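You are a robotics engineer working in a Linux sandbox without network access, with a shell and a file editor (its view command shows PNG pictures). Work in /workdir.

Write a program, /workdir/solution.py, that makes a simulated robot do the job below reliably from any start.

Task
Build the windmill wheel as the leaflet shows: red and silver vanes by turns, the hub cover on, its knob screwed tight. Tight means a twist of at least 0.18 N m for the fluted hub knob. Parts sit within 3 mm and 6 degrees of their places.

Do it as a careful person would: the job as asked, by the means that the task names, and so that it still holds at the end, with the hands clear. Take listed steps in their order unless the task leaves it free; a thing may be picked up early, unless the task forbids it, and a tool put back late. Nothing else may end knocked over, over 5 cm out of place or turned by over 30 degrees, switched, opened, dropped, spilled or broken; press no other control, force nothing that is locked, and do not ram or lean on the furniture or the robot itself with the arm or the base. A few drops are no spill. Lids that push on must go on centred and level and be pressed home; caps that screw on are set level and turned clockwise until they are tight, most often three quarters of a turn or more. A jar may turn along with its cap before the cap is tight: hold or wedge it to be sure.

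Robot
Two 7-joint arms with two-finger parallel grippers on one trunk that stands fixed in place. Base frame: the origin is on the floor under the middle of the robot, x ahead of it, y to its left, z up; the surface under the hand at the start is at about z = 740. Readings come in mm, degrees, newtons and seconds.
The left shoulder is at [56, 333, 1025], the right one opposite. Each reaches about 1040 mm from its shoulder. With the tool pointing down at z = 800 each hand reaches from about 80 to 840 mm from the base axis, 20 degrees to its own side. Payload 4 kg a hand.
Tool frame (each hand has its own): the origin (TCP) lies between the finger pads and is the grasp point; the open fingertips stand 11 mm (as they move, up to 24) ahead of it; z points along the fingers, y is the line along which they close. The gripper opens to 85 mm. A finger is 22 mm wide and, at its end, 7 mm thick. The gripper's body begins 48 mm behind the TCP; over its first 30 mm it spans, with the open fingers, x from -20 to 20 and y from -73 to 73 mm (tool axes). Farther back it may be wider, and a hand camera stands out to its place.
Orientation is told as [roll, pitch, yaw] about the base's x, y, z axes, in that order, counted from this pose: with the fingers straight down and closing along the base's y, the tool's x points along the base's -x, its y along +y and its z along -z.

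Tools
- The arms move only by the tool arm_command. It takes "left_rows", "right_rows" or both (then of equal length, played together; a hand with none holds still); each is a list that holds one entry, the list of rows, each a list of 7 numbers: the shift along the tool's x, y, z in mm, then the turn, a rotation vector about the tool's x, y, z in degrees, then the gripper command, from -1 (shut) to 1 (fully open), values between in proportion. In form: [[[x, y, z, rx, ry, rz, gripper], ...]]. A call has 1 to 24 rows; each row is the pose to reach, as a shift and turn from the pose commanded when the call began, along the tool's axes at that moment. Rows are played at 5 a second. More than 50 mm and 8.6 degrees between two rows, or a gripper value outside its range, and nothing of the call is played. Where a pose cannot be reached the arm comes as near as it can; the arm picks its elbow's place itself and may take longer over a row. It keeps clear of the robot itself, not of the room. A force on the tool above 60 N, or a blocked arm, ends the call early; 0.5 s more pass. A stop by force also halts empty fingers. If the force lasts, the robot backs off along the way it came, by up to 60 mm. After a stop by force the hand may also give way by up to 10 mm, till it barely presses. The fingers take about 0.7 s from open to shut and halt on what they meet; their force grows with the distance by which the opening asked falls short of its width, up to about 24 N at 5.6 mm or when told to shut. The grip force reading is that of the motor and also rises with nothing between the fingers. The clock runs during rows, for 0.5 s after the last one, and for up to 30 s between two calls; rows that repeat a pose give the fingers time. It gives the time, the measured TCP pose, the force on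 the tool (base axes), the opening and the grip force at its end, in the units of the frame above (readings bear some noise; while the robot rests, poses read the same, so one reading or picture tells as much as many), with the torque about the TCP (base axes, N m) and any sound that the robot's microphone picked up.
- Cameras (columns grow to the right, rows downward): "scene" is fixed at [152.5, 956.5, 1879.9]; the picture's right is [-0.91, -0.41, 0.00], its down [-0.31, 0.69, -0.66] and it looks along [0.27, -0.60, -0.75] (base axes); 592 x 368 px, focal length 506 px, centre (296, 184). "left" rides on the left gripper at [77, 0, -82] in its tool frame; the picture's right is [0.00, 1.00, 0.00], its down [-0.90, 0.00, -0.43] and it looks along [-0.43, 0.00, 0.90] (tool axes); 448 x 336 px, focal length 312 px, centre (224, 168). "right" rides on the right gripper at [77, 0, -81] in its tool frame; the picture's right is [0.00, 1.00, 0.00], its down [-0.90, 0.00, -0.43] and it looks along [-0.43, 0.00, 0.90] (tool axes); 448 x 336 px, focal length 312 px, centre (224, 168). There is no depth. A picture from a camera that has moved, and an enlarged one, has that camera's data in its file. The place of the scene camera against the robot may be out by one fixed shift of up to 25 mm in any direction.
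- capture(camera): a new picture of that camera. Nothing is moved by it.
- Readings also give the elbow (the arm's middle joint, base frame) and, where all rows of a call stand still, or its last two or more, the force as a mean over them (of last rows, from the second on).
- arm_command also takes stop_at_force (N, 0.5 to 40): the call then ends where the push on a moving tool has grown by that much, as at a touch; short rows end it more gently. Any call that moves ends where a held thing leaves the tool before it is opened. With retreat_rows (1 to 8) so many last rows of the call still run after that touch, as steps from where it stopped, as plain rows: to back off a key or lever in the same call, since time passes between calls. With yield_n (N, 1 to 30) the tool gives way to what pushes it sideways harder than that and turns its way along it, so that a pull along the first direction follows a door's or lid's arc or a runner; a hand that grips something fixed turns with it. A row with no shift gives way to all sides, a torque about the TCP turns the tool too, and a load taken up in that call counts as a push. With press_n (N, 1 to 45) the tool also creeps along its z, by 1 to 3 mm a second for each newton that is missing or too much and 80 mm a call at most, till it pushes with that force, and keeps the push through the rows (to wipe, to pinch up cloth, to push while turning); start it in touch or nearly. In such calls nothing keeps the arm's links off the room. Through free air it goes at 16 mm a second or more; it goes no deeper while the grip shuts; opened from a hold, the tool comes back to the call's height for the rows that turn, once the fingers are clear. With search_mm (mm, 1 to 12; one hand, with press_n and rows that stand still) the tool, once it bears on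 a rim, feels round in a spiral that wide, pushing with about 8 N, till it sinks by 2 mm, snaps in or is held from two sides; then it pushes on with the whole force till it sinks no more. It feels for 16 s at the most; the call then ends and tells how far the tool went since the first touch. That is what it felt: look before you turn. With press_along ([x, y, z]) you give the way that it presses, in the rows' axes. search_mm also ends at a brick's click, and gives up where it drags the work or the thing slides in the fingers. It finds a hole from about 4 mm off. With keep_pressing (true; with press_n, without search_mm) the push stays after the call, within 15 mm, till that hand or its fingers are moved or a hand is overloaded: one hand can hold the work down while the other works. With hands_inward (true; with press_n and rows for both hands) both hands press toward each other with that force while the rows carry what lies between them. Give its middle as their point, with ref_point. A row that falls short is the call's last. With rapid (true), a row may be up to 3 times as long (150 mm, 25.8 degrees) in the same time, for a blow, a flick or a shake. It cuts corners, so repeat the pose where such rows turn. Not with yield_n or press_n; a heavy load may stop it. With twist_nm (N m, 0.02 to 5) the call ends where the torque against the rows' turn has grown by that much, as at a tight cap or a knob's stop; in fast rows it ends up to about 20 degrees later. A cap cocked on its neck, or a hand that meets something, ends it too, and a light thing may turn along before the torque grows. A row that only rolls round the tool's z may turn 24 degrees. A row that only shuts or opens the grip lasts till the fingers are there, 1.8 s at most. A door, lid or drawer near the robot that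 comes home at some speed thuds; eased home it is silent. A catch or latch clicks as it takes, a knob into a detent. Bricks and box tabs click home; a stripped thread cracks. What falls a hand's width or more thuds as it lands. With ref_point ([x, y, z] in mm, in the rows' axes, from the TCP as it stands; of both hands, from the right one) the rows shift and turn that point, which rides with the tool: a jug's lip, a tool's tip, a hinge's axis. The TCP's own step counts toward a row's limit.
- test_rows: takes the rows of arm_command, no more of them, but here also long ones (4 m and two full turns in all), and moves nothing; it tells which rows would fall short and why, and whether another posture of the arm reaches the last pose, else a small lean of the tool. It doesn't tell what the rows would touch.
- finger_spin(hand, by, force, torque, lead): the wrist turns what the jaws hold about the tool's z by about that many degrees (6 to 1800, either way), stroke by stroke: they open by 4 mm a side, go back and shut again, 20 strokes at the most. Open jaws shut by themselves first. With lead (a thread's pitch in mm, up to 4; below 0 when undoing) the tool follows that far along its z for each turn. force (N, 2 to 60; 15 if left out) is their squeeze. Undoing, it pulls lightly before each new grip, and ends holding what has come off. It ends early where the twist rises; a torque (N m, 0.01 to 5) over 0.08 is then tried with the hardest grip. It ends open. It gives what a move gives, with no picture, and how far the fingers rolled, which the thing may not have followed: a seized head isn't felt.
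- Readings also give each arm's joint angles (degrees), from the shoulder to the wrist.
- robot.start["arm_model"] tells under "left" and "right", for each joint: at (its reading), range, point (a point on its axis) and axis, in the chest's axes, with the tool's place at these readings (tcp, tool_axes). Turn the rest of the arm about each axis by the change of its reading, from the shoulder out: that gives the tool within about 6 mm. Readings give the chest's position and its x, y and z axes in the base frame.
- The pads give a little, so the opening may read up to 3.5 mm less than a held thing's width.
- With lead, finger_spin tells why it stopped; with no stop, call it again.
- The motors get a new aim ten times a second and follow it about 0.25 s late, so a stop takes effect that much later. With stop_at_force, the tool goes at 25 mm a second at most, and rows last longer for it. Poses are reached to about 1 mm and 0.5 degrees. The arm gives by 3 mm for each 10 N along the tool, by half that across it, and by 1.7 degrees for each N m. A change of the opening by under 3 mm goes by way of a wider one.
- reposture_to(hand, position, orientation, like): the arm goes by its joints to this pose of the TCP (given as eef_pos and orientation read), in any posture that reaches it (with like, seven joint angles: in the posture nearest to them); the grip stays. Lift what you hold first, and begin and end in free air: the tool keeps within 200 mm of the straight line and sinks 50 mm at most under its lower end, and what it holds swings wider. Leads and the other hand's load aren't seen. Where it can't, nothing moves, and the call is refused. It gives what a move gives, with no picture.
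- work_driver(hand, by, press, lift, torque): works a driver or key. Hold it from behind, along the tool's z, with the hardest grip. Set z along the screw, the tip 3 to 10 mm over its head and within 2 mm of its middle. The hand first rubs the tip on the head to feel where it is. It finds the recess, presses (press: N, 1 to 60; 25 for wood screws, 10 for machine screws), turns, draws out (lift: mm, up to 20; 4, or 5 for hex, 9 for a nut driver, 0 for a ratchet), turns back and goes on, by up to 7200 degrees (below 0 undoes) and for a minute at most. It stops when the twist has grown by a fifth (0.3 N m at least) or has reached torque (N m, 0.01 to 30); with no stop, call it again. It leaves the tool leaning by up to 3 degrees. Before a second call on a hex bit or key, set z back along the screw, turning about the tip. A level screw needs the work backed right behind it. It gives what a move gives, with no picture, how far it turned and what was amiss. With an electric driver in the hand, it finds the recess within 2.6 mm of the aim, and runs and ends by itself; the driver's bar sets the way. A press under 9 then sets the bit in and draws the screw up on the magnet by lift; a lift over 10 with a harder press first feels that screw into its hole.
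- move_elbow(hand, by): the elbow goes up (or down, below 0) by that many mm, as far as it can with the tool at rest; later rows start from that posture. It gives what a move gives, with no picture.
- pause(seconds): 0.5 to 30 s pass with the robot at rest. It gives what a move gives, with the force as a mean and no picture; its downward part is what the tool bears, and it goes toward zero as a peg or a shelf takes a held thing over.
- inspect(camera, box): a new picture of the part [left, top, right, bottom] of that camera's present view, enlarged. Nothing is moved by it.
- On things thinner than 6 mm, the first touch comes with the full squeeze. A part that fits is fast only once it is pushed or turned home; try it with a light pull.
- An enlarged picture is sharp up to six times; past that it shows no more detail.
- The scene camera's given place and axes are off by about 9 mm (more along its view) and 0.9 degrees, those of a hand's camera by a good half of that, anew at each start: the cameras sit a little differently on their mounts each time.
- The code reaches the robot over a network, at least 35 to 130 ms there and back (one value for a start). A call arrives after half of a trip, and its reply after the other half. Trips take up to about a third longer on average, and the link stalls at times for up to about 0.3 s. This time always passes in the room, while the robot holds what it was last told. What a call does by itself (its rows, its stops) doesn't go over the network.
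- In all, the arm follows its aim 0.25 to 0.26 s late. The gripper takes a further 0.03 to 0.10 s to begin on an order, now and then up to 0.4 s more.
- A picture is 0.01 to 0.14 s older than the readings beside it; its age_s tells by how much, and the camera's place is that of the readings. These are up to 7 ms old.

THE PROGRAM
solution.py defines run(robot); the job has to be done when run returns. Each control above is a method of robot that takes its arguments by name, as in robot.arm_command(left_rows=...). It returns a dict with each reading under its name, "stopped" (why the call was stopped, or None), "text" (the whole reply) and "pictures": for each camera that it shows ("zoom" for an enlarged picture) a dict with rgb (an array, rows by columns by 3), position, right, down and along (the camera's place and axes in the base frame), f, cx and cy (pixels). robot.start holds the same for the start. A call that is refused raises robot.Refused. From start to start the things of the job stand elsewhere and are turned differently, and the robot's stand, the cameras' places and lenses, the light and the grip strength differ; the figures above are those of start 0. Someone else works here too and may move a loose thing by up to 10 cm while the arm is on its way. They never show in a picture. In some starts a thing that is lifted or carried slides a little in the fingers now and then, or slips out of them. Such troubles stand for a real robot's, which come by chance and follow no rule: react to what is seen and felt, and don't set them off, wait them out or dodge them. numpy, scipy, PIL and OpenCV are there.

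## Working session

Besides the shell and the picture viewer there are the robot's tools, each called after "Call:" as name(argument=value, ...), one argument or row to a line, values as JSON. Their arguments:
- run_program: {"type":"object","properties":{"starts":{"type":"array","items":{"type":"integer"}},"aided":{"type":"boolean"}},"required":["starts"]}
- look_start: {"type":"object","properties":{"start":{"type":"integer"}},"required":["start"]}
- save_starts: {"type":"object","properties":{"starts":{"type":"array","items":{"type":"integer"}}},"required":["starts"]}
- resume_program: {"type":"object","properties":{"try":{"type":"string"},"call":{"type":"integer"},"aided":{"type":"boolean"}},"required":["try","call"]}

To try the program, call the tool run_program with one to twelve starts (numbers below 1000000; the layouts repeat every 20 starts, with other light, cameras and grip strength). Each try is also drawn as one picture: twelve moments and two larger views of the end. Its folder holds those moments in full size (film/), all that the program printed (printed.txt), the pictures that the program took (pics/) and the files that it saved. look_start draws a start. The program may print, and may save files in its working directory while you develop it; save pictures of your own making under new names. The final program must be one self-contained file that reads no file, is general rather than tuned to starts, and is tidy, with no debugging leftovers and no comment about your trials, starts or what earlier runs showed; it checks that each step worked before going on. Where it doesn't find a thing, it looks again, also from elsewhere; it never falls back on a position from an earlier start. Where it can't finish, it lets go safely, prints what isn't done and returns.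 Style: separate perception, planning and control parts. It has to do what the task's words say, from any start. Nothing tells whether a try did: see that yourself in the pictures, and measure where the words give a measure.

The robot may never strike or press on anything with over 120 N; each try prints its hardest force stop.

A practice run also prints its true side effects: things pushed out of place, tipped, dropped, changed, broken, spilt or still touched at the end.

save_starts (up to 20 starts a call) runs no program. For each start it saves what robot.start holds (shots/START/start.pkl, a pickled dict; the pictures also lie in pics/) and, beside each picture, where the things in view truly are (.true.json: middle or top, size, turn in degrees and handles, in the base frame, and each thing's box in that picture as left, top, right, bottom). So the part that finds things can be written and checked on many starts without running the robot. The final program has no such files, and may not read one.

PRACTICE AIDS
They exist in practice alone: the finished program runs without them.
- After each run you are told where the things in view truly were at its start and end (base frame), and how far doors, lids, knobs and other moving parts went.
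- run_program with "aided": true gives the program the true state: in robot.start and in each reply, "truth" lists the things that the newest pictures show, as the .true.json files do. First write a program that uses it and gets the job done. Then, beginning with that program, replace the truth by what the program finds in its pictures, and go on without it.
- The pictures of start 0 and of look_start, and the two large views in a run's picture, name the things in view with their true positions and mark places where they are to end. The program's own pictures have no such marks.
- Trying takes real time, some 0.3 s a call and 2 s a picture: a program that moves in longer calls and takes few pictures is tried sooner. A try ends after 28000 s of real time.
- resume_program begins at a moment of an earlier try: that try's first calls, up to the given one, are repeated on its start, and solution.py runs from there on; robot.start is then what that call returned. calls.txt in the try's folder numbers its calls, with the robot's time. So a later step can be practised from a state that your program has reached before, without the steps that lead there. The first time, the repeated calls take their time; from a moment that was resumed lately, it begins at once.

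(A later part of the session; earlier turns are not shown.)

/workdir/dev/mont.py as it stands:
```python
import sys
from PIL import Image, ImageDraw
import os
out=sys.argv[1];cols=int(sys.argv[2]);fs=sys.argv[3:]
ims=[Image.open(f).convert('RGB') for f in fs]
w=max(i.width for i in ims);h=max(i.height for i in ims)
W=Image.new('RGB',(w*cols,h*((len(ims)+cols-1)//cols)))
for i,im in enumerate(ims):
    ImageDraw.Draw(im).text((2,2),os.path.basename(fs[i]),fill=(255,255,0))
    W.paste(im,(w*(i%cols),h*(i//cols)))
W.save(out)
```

View /workdir/v/a.png

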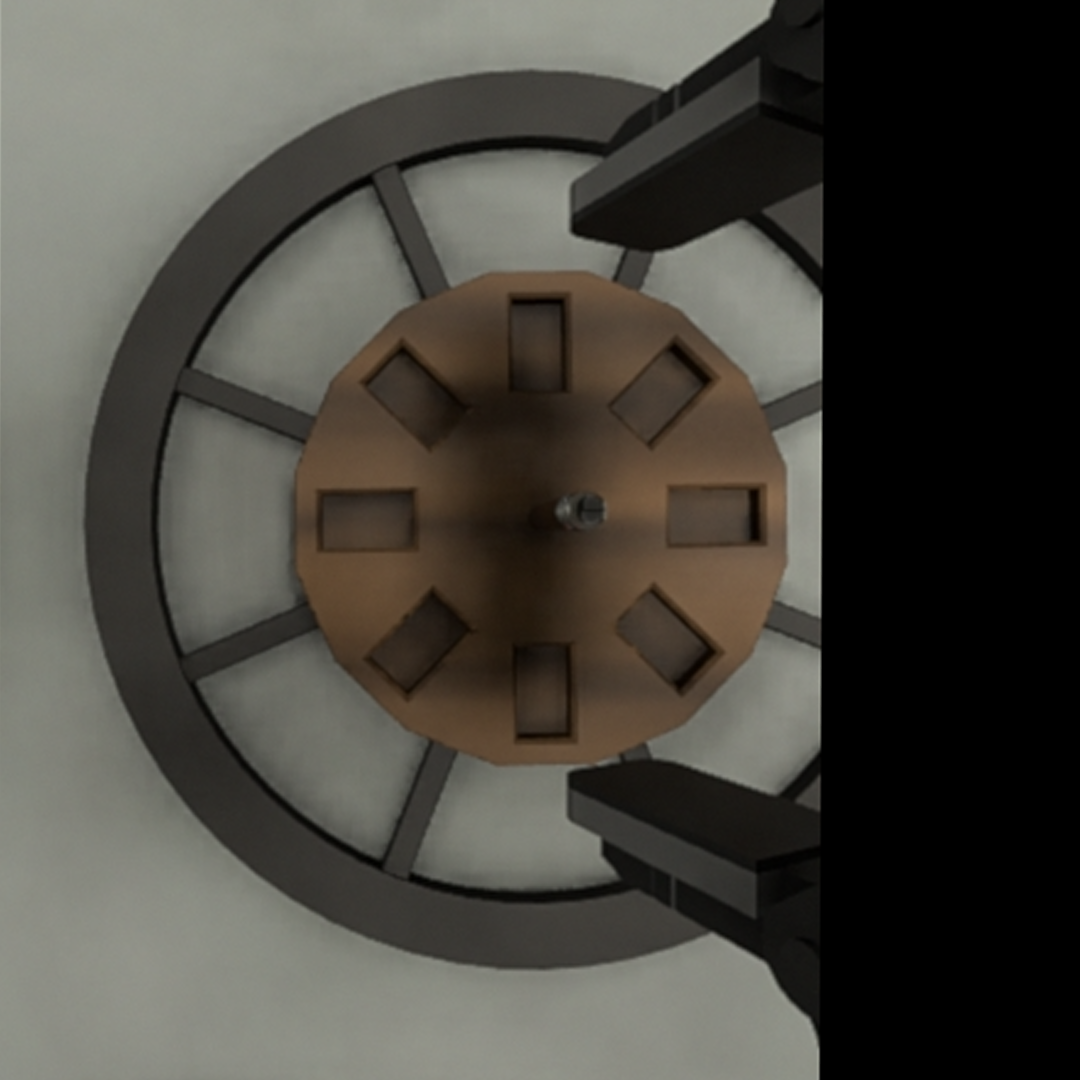

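```bash
cd /workdir; cat > dev/ba.py <<'E'
import pickle,numpy as np,cv2,sys
from scipy.spatial.transform import Rotation as Rot
from scipy.optimize import least_squares
from scipy.ndimage import map_coordinates, gaussian_filter
np.set_printoptions(precision=3,suppress=True,linewidth=160)
d='runs/003_start8/'
PS=[pickle.load(open(d+f'w{i}.pkl','rb')) for i in range(11)]
MODE=sys.argv[1]
C0=Rot.from_euler('xyz',[-25.5,0,90],degrees=True).as_matrix();T0=np.array([77,0,-81.7])
for P in PS:
    if MODE=='tool':
        P['C']=P['R']@C0;P['T']=P['p']+P['R']@T0
    else:
        P['C']=Rot.from_matrix(np.c_[P['right'],P['down'],P['along']]).as_matrix();P['T']=P['position']
    P['im']=gaussian_filter(P['rgb'].astype(float),(0.6,0.6,0))
par=dict(x=512,y=-32,yaw=1,tx=0,ty=0,tz=0,rx=0,ry=0,rz=0,f=312.5,k1=0,k2=0,cx=224,cy=168,zr=748,ri=104,ro=123,ah=62,zh=756,p0=31.5,p1=56.2,pw=7.8,sw=3.5,zs=747)
def proj(X,P,a,i):
    C=P['C']@Rot.from_rotvec([a['rx'],a['ry'],a['rz']],degrees=True).as_matrix()
    T=P['T']+P['C']@[a['tx'],a['ty'],a['tz']]+[a.get(f'dx{i}',0),a.get(f'dy{i}',0),a.get(f'dz{i}',0)]
    q=(X-T)@C;n=q[:,:2]/q[:,2:];r2=(n**2).sum(1,keepdims=True)
    return n*(1+a['k1']*r2+a['k2']*r2*r2)*a['f']+[a['cx']-.5,a['cy']-.5]
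def model(a):
    X=[];N=[];K=[]
    t=np.radians(np.arange(0,45,3.)-21)
    e=np.c_[np.cos(t),np.sin(t),0*t]
    X.append(e*a['ro']+[0,0,a['zr']]);N.append(e);K+=[0]*len(t)
    e=e[2:-2]
    X.append(e*a['ri']+[0,0,a['zr']]);N.append(-e);K+=[1]*len(e)
    s=np.linspace(-9,9,7)
    X.append(np.c_[a['ah']+0*s,s,a['zh']+0*s]);N.append([[1,0,0]]*7);K+=[2]*7
    s=np.linspace(-5,5,4)
    X.append(np.c_[a['p0']+0*s,s,a['zh']+0*s]);N.append([[1,0,0]]*4);K+=[3]*4
    X.append(np.c_[a['p1']+0*s,s,a['zh']+0*s]);N.append([[-1,0,0]]*4);K+=[3]*4
    s=np.linspace(36,53,6)
    for g in (1,-1):
        X.append(np.c_[s,g*a['pw']+0*s,a['zh']+0*s]);N.append([[0,-g,0]]*6);K+=[3]*6
    s=np.linspace(78,97,5);Q=Rot.from_euler('z',22.5,degrees=True).as_matrix()
    for g in (1,-1):
        X.append(np.c_[s,g*a['sw']+0*s,a['zs']+0*s]@Q.T);N.append(np.array([[0,g,0]]*5)@Q.T);K+=[4]*5
    X=np.vstack(X);N=np.vstack(N)
    Rs=Rot.from_euler('z',(a['yaw']+45*np.arange(8))[:,None],degrees=True).as_matrix()
    return np.vstack([X@R.T for R in Rs])+[a['x'],a['y'],0],np.vstack([N@R.T for R in Rs]),np.array(K*8)
def match(a,rng):
    X,N,K=model(a);M=[]
    for i,P in enumerate(PS):
        V=P['T']-X
        ok=((V*N).sum(1)/np.linalg.norm(V,axis=1)<-0.02)   # only occluding top edges
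        u=proj(X,P,a,i);t=proj(X+np.cross(N,[0,0,1])*.1,P,a,i)-u;t/=np.linalg.norm(t,axis=1)[:,None]
        n=np.c_[t[:,1],-t[:,0]];n*=np.sign(((proj(X+N*.1,P,a,i)-u)*n).sum(1))[:,None]
        ok&=(u[:,0]>5)&(u[:,0]<442)&(u[:,1]>5)&(u[:,1]<330)&~((u[:,1]>228)&((u[:,0]<140)|(u[:,0]>335)))
        s=np.arange(-rng,rng+.01,.25)
        Q=u[:,None]+n[:,None]*s[None,:,None]
        v=np.stack([map_coordinates(P['im'][...,c],[Q[...,1],Q[...,0]],order=3,mode='nearest') for c in range(3)],-1)
        g=np.gradient(v,axis=1)*4
        sc=np.where((K==3)[:,None],-g[...,0],g[...,2])
        j=sc[:,1:-1].argmax(1)+1;r=np.arange(len(j))
        A,B,C=sc[r,j-1],sc[r,j],sc[r,j+1]
        off=s[j]+.25*np.clip(.5*(A-C)/(A-2*B+C-1e-9),-1,1)
        ok&=(B>3)&(j>1)&(j<len(s)-2)
        M.append((ok,u[ok]+n[ok]*off[ok,None],n[ok]))
    return M
def solve(a,keys,M):
    def res(x):
        b=dict(a);b.update(zip(keys,x));X,N,K=model(b)
        return np.concatenate([((proj(X[ok],P,b,i)-m)*n).sum(1) for i,(P,(ok,m,n)) in enumerate(zip(PS,M))]+[[b[k]*.1 for k in keys if k[0]=='d']])
    r=least_squares(res,[a[k] for k in keys],loss='soft_l1',f_scale=.3,x_scale='jac',max_nfev=25)
    a=dict(a);a.update(zip(keys,r.x));print('mad',np.median(abs(r.fun)),len(r.fun),{k:round(float(a[k]),3) for k in keys});return a
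a=par
a['tx']=-4;a['ro']=117;a['ri']=99
k1='x y yaw tx ty tz rx ry rz ro ri ah'.split()
for rng in (12,8,5): a=solve(a,k1+['k1'],match(a,rng))
ks=[k for k in par if k not in('k2',)]
for rng in (4,2,2): a=solve(a,ks,match(a,rng))
pickle.dump(a,open('dev/a8.pkl','wb'))
a=solve(a,ks+['k2'],match(a,2))
ds=[f'd{c}{i}' for i in range(11) for c in 'xyz'];a.update({k:0 for k in ds})
M=match(a,2);a=solve(a,ks+ds+['k2'],M)
ims=[]
for i in (1,5,7,8):
    im=cv2.resize(PS[i]['rgb'],None,fx=2,fy=2,interpolation=cv2.INTER_CUBIC)
    for u in proj(model(a)[0],PS[i],a,i): cv2.circle(im,(int(u[0]*2+1),int(u[1]*2+1)),1,(0,255,0),-1)
    ims.append(im)
cv2.imwrite('v/a.png',np.vstack([np.hstack(ims[:2]),np.hstack(ims[2:])])[...,::-1])
E
python3 dev/ba.py tool | tail -3; python3 dev/ba.py cam | tail -3
```

```text
mad 0.21804476944766 2415 {'x': 511.979, 'y': -31.994, 'yaw': 1.178, 'tx': -7.095, 'ty': -5.902, 'tz': -8.776, 'rx': -0.616, 'ry': 0.32, 'rz': -0.395, 'f': 311.098, 'k1': -0.001, 'cx': 223.942, 'cy': 166.515, 'zr': 747.597, 'ri': 105.349, 'ro': 123.425, 'ah': 65.193, 'zh': 755.323, 'p0': 33.023, 'p1': 59.587, 'pw': 8.305, 'sw': 3.941, 'zs': 744.982}
mad 0.21754212060156222 2415 {'x': 511.979, 'y': -31.994, 'yaw': 1.178, 'tx': -7.093, 'ty': -5.904, 'tz': -8.782, 'rx': -0.616, 'ry': 0.32, 'rz': -0.394, 'f': 311.11, 'k1': -0.001, 'cx': 223.942, 'cy': 166.508, 'zr': 747.598, 'ri': 105.354, 'ro': 123.427, 'ah': 65.194, 'zh': 755.323, 'p0': 33.023, 'p1': 59.589, 'pw': 8.306, 'sw': 3.941, 'zs': 744.983, 'k2': 0.0}
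mad 0.10156320018275689 2448 {'x': 512.02, 'y': -31.924, 'yaw': 0.988, 'tx': -6.981, 'ty': -5.516, 'tz': -8.671, 'rx': -0.629, 'ry': 0.256, 'rz': -0.207, 'f': 305.328, 'k1': 0.002, 'cx': 223.912, 'cy': 167.183, 'zr': 748.285, 'ri': 107.148, 'ro': 125.167, 'ah': 66.326, 'zh': 755.366, 'p0': 33.59, 'p1': 60.516, 'pw': 8.482, 'sw': 4.042, 'zs': 744.537, 'dx0': 0.177, 'dy0': -0.121, 'dz0': 0.044, 'dx1': -0.343, 'dy1': -0.027, 'dz1': -0.122, 'dx2': -0.147, 'dy2': 0.034, 'dz2': 0.08, 'dx3': 0.055, 'dy3': 0.148, 'dz3': -0.149, 'dx4': -0.309, 'dy4': -0.45, 'dz4': -0.025, 'dx5': 0.239, 'dy5': 0.343, 'dz5': -0.209, 'dx6': 0.435, 'dy6': 0.234, 'dz6': 0.204, 'dx7': -0.537, 'dy7': 0.235, 'dz7': -0.4, 'dx8': -0.763, 'dy8': -0.522, 'dz8': 0.281, 'dx9': -0.081, 'dy9': 0.142, 'dz9': 0.009, 'dx10': 1.364, 'dy10': -0.025, 'dz10': 0.285, 'k2': -0.009}
mad 0.13626242779263412 2429 {'x': 511.361, 'y': -32.118, 'yaw': 0.901, 'tx': -6.696, 'ty': -5.81, 'tz': -9.38, 'rx': -0.859, 'ry': 0.211, 'rz': -0.065, 'f': 312.615, 'k1': 0.003, 'cx': 224.076, 'cy': 167.923, 'zr': 748.304, 'ri': 104.719, 'ro': 122.564, 'ah': 64.891, 'zh': 755.851, 'p0': 32.896, 'p1': 59.23, 'pw': 8.237, 'sw': 3.92, 'zs': 745.622}
mad 0.13594707550697954 2429 {'x': 511.362, 'y': -32.118, 'yaw': 0.9, 'tx': -6.694, 'ty': -5.818, 'tz': -9.415, 'rx': -0.853, 'ry': 0.213, 'rz': -0.065, 'f': 312.69, 'k1': 0.002, 'cx': 224.089, 'cy': 167.874, 'zr': 748.305, 'ri': 104.735, 'ro': 122.572, 'ah': 64.895, 'zh': 755.85, 'p0': 32.898, 'p1': 59.234, 'pw': 8.235, 'sw': 3.921, 'zs': 745.624, 'k2': 0.002}
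mad 0.1044528031347649 2462 {'x': 511.36, 'y': -32.069, 'yaw': 1.012, 'tx': -7.007, 'ty': -5.768, 'tz': -8.289, 'rx': -0.736, 'ry': 0.231, 'rz': -0.156, 'f': 305.862, 'k1': 0.002, 'cx': 223.849, 'cy': 167.413, 'zr': 748.653, 'ri': 106.561, 'ro': 124.563, 'ah': 65.993, 'zh': 755.736, 'p0': 33.422, 'p1': 60.214, 'pw': 8.441, 'sw': 4.01, 'zs': 745.021, 'dx0': 0.357, 'dy0': -0.017, 'dz0': 0.047, 'dx1': -0.254, 'dy1': 0.14, 'dz1': 0.014, 'dx2': -0.079, 'dy2': -0.078, 'dz2': -0.025, 'dx3': -0.239, 'dy3': 0.157, 'dz3': -0.002, 'dx4': -0.14, 'dy4': -0.112, 'dz4': -0.02, 'dx5': 0.138, 'dy5': -0.031, 'dz5': -0.135, 'dx6': 0.069, 'dy6': 0.076, 'dz6': -0.056, 'dx7': -0.521, 'dy7': -0.118, 'dz7': -0.101, 'dx8': -0.634, 'dy8': 0.005, 'dz8': 0.101, 'dx9': 0.029, 'dy9': -0.044, 'dz9': 0.194, 'dx10': 1.381, 'dy10': 0.021, 'dz10': -0.016, 'k2': -0.009}
```

View /workdir/v/a.png

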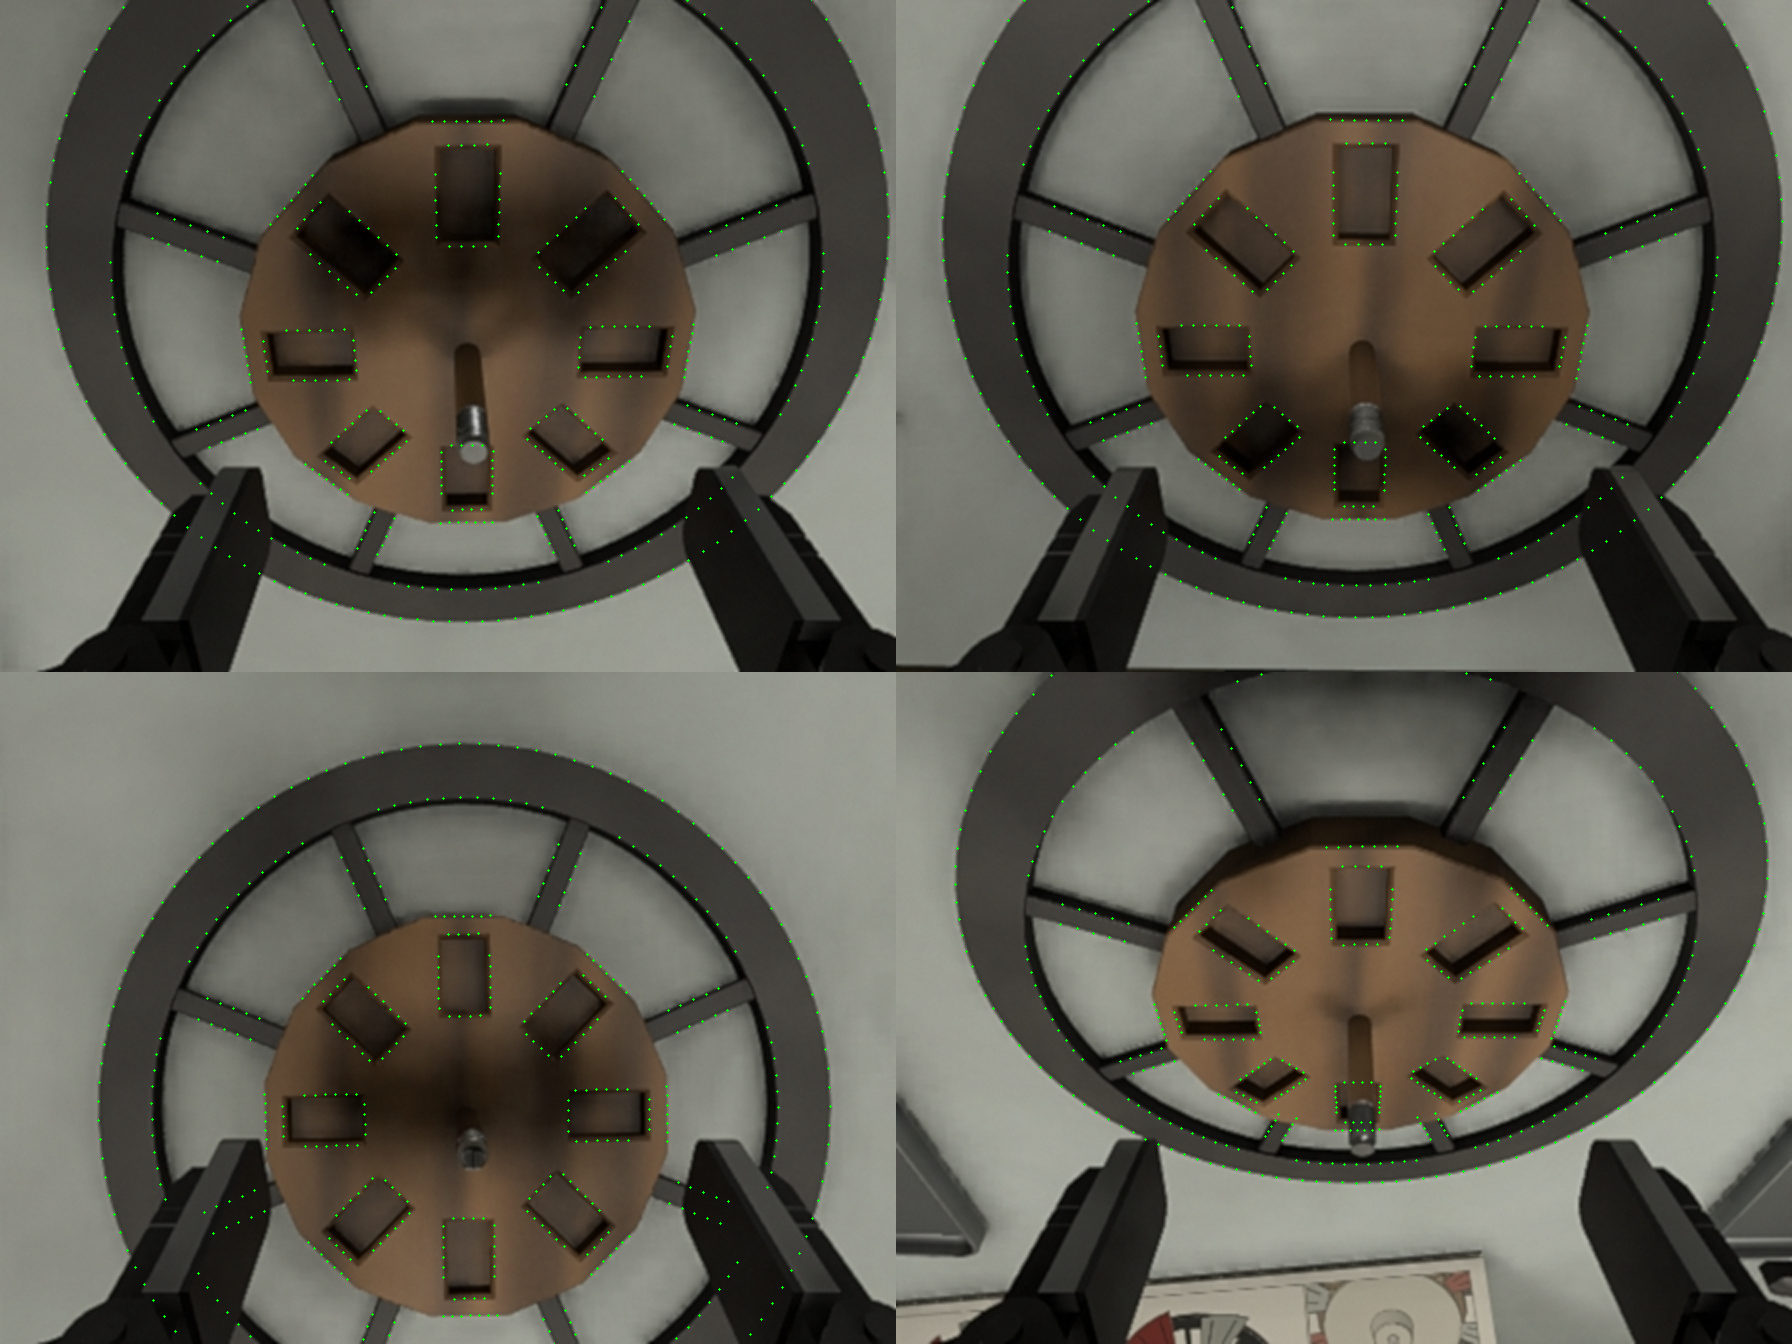

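```bash
cd /workdir; cat > dev/tri.py <<'E'
import pickle,numpy as np,cv2,sys
from scipy.spatial.transform import Rotation as Rot
from scipy.optimize import least_squares
from scipy.ndimage import map_coordinates, gaussian_filter
np.set_printoptions(precision=2,suppress=True,linewidth=160)
d='runs/003_start8/'
a=pickle.load(open('dev/a8.pkl','rb'))
def load(n):
    P=pickle.load(open(d+n+'.pkl','rb'))
    C=Rot.from_matrix(np.c_[P['right'],P['down'],P['along']]).as_matrix()
    P['T']=P['position']+C@[a['tx'],a['ty'],a['tz']];P['C']=C@Rot.from_rotvec([a['rx'],a['ry'],a['rz']],degrees=True).as_matrix()
    P['im']=gaussian_filter(P['rgb'].astype(float),(0.6,0.6,0))
    return P
def proj(X,P):
    q=(X-P['T'])@P['C'];return q[...,:2]/q[...,2:]*P['f']+[P['cx']-.5,P['cy']-.5]
def tri(obs):
    r=least_squares(lambda x:np.concatenate([proj(x,load(n))-u for n,u in obs]),[470,-340,760.]);return r.x,abs(r.fun).max()
print(tri([('v0',(180,237)),('v1',(166,297)),('v3',(329,260)),('v5',(336,97)),('v7',(306,211))]))
print(tri([('v0',(265,258)),('v1',(276,331)),('v3',(380,169)),('v5',(178,88)),('v7',(337,130))]))
PS=[load(f'v{i}') for i in (0,1,2,3,5,7,8)]
b=dict(x=423.2,y=-340.4,yaw=-6,hl=12,hw=7,h=24,zb=17,pitch=-12,w0=10,w1=35,x1=96,x2=100)
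def model(b):
    X=[];T=[];K=[]
    def seg(p,q,n,k,m=.12):
        p=np.array(p,float);q=np.array(q,float);s=np.linspace(m,1-m,n)[:,None];X.append(p+(q-p)*s);T.append(np.tile((q-p)/np.linalg.norm(q-p),(n,1)));K.extend([k]*n)
    l,w,h=b['hl'],b['hw'],b['h']
    c=[(-l,-w),(l,-w),(l,w),(-l,w)]
    for i in range(4):
        seg((*c[i],h),(*c[(i+1)%4],h),8,i)
    for i in range(4):
        seg((*c[i],0),(*c[i],h),5,4+i)
    cp,sp=np.cos(np.radians(b['pitch'])),np.sin(np.radians(b['pitch']))
    B=lambda x,y:(x,y*cp,b['zb']+y*sp)
    seg(B(12,-b['w0']),B(b['x1'],-b['w1']),15,8,.05);seg(B(b['x1'],b['w1']),B(12,b['w0']),15,8,.05)
    ys=np.linspace(-1,1,9)
    for y0,y1 in zip(ys,ys[1:]): seg(B(b['x2']+(b['x1']-b['x2'])*y0**2,y0*b['w1']),B(b['x2']+(b['x1']-b['x2'])*y1**2,y1*b['w1']),1,8,.5)
    R=Rot.from_euler('z',b['yaw'],degrees=True).as_matrix()
    return np.vstack(X)@R.T+[b['x'],b['y'],744],np.vstack(T)@R.T,np.array(K),R
def match(b,rng):
    X,T,K,R=model(b);M=[]
    for P in PS:
        c=R.T@(P['T']-[b['x'],b['y'],744])
        vis=[c[1]<-b['hw'],c[0]>b['hl'],c[1]>b['hw'],c[0]<-b['hl']]
        okk=[not v for v in vis]+[vis[i]!=vis[i-1] and i in(0,3) for i in range(4)]+[True]
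        ok=np.array(okk)[K]
        u=proj(X,P);t=proj(X+T*.1,P)-u;t/=np.linalg.norm(t,axis=1)[:,None];n=np.c_[t[:,1],-t[:,0]]
        ok&=(u[:,0]>5)&(u[:,0]<442)&(u[:,1]>5)&(u[:,1]<330)
        s=np.arange(-rng,rng+.01,.25);Q=u[:,None]+n[:,None]*s[None,:,None]
        v=np.stack([map_coordinates(P['im'][...,c],[Q[...,1],Q[...,0]],order=3,mode='nearest') for c in range(3)],-1)
        g=np.gradient(v,axis=1)*4
        sc=np.where((K==8)[:,None],abs(g[...,0]-g[...,1]),abs(g[...,1]-g[...,2]))
        j=sc[:,1:-1].argmax(1)+1;r=np.arange(len(j));A,B,C=sc[r,j-1],sc[r,j],sc[r,j+1]
        off=s[j]+.25*np.clip(.5*(A-C)/(A-2*B+C-1e-9),-1,1)
        ok&=(B>1.5)&(j>1)&(j<len(s)-2)
        M.append((ok,u[ok]+n[ok]*off[ok,None],n[ok]))
    return M
keys=list(b)
for rng in (8,5,3,2):
    M=match(b,rng)
    def res(x):
        X=model(dict(zip(keys,x)))[0]
        return np.concatenate([((proj(X[ok],P)-m)*n).sum(1) for P,(ok,m,n) in zip(PS,M)])
    r=least_squares(res,list(b.values()),loss='soft_l1',f_scale=.3);b=dict(zip(keys,r.x));print(np.median(abs(r.fun)),{k:round(float(v),2) for k,v in b.items()})
ims=[]
for n in ('v1','v3','v4','v6'):
    P=load(n);im=cv2.resize(P['rgb'],None,fx=2,fy=2,interpolation=cv2.INTER_CUBIC);im=(255*(im/255)**.7).astype('u1')
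    X,_,_,R=model(b)
    F=np.array([[x,y,z] for x in (63,73) for y in (-7,7) for z in (0,14)])@R.T+[b['x'],b['y'],744]
    for u in proj(np.r_[X,F],P): cv2.circle(im,(int(u[0]*2+1),int(u[1]*2+1)),1,(0,255,0),-1)
    ims.append(im)
cv2.imwrite('v/a.png',np.vstack([np.hstack(ims[:2]),np.hstack(ims[2:])])[...,::-1])
# cover
def circ(P,c,r,z,t): return proj(np.c_[c[0]+r*np.cos(t),c[1]+r*np.sin(t),z+0*t],P)
PS=[load(f'c{i}') for i in range(3)]
for r0,z0 in ((60,747),(16,764),(4.3,764)):
    x=np.array([599,-316,r0,z0],float)
    for rng in (4,3,2):
        M=[]
        for P in PS:
            t=np.linspace(0,2*np.pi,60,endpoint=False)
            if r0>10: t=t[(np.c_[np.cos(t),np.sin(t)]@(P['T'][:2]-x[:2]))<x[2]]
            u=circ(P,x,x[2],x[3],t);tt=circ(P,x,x[2],x[3],t+.001)-u;tt/=np.linalg.norm(tt,axis=1)[:,None];n=np.c_[tt[:,1],-tt[:,0]]
            s=np.arange(-rng,rng+.01,.1);Q=u[:,None]+n[:,None]*s[None,:,None]
            g=abs(np.gradient(map_coordinates(P['im'][...,1],[Q[...,1],Q[...,0]],order=3),axis=1))
            M.append((t,u+n*s[g.argmax(1)][:,None],n))
        r=least_squares(lambda x:np.concatenate([((circ(P,x,x[2],x[3],t)-m)*n).sum(1) for P,(t,m,n) in zip(PS,M)]),x,loss='cauchy',f_scale=.3);x=r.x
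    print(x,np.median(abs(r.fun)))
E
python3 dev/tri.py
```

```text
(array([ 513.03, -383.98,  749.73]), np.float64(1.8556766558965023))
(array([ 519.51, -316.84,  767.02]), np.float64(0.5075983217420799))
0.2831336119403079 {'x': 422.35, 'y': -340.99, 'yaw': -5.81, 'hl': 11.91, 'hw': 6.76, 'h': 23.66, 'zb': 14.41, 'pitch': 14.9, 'w0': 9.32, 'w1': 35.5, 'x1': 94.61, 'x2': 99.82}
0.20860415571206903 {'x': 422.36, 'y': -341.05, 'yaw': -5.72, 'hl': 11.95, 'hw': 6.82, 'h': 23.59, 'zb': 14.49, 'pitch': 14.44, 'w0': 9.37, 'w1': 35.14, 'x1': 94.32, 'x2': 99.77}
0.20613086312412865 {'x': 422.37, 'y': -341.05, 'yaw': -5.72, 'hl': 11.96, 'hw': 6.82, 'h': 23.6, 'zb': 14.49, 'pitch': 14.44, 'w0': 9.37, 'w1': 35.15, 'x1': 94.31, 'x2': 99.77}
0.2056453713084141 {'x': 422.37, 'y': -341.05, 'yaw': -5.72, 'hl': 11.96, 'hw': 6.82, 'h': 23.6, 'zb': 14.49, 'pitch': 14.44, 'w0': 9.37, 'w1': 35.15, 'x1': 94.31, 'x2': 99.77}
[ 598.57 -316.49   59.97  747.41] 0.18806584312569535
[ 598.76 -316.43   16.47  764.  ] 0.19189731379809472
[ 598.66 -316.51    4.4   764.07] 0.1977976642122459
```

View /workdir/v/a.png

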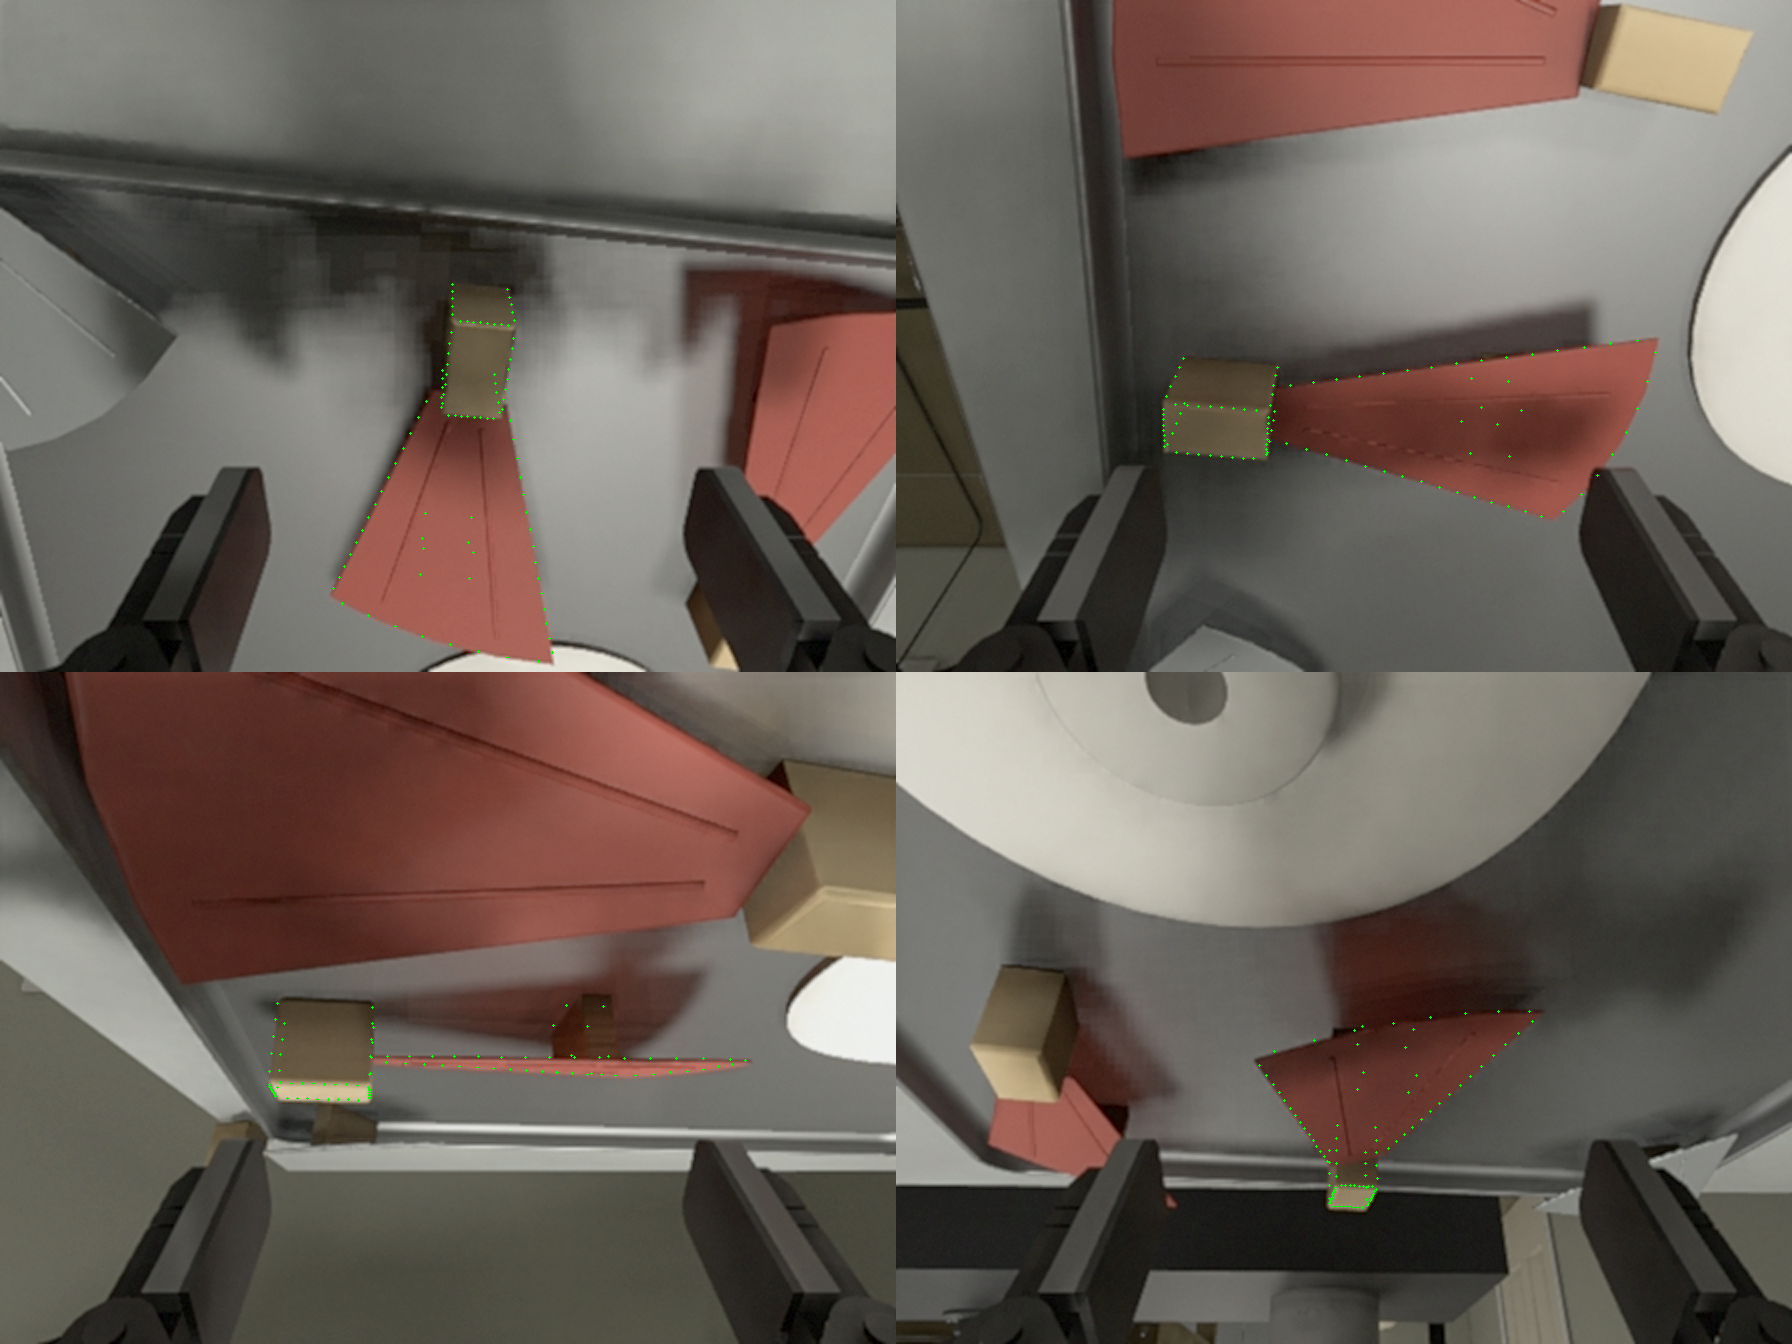

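```bash
cd /workdir; cat > dev/reach.py <<'E'
import json,pickle,numpy as np
S={'L':np.array([60,330.]),'R':np.array([60,-330.])}
for s in range(20):
    th={}
    for c in ['scene','left','right']:
        for t in json.load(open(f'shots/{s}/pics/000_{c}.true.json'))['things']: th[(t['name'],tuple(t['centre']))]=t
    o=[];n=0
    for k,t in sorted(th.items()):
        p=np.array(t['centre'][:2])
        if t['name'].endswith('vane'):
            n+=1
            y=np.radians(t['yaw']);p=p-44*np.array([np.cos(y),np.sin(y)])
            d=min(np.linalg.norm(p-S[a]) for a in S)
            if d>680 or d<360 or t['tilt']>8: o.append(f"{t['name'][:3]}{p.round()} d{d:.0f} y{t['yaw']:.0f} t{t['tilt']}")
        elif 'tray' not in t['name'] and 'leaf' not in t['name']:
            o.append(f"{t['name'].split()[-1]} "+'/'.join(f'{np.linalg.norm(p-S[a]):.0f}' for a in S)+(f" t{t['tilt']}" if t['tilt'] else ''))
    print(s,n,' | '.join(o))
E
python3 dev/reach.py; python3 dev/mont.py v/a.png 4 $(for i in 1 3 5 9 11 12 13 19; do echo shots/$i/pics/000_right.png shots/$i/pics/000_left.png; done)
```

```text
0 8 knob 602/781 t16 | sil[786. 433.] d733 y-178 t6 | cover 941/673 | frame 609/622
1 8 knob 553/857 | red[386. 274.] d331 y-1 t0 | sil[373. 435.] d330 y0 t0 | cover 795/564 | frame 559/657
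2 8 knob 635/842 | cover 864/624 | frame 614/648
3 8 knob 641/791 | cover 981/637 | frame 738/648
4 8 knob 584/867 | sil[531. 491.] d497 y92 t10 | cover 875/629 | frame 585/650
5 8 knob 654/824 | cover 974/685 | frame 654/628
6 8 knob 525/726 | red[ 502. -215.] d457 y171 t9 | cover 873/609 | frame 630/641
7 8 knob 743/930 | sil[508. 438.] d461 y60 t9 | cover 820/613 | frame 605/642
8 8 knob 678/871 | sil[ 357. -487.] d335 y34 t6 | sil[565. 445.] d518 y2 t11 | cover 841/539 | frame 579/541
9 8 knob 641/830 | sil[745. 454.] d696 y-100 t6 | cover 953/689 | frame 702/672
10 8 knob 622/795 | cover 833/537 | frame 604/555
11 8 knob 869/888 | sil[683. 340.] d623 y75 t9 | sil[ 730. -546.] d704 y76 t6 | sil[796. 334.] d736 y91 t8 | cover 1028/756 | frame 773/701
12 8 knob 725/836 | cover 1033/694 | frame 778/705
13 8 knob 787/931 | sil[793. 381.] d735 y89 t4 | cover 1055/720 | frame 724/619
14 8 knob 513/767 | cover 924/579 | frame 631/611
15 8 knob 670/912 | sil[736. 565.] d716 y151 t0 | cover 856/621 | frame 552/644
16 8 knob 721/820 | cover 819/610 | frame 582/629
17 8 knob 672/807 | red[652. 184.] d610 y-179 t11 | cover 904/640 | frame 661/639
18 8 knob 643/939 | cover 818/571 | frame 504/647
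19 8 knob 565/919 | red[ 382. -129.] d379 y96 t9 | red[ 358. -207.] d322 y3 t0 | red[396. 385.] d340 y0 t0 | sil[ 354. -361.] d296 y84 t7 | cover 691/504 | frame 456/623
```

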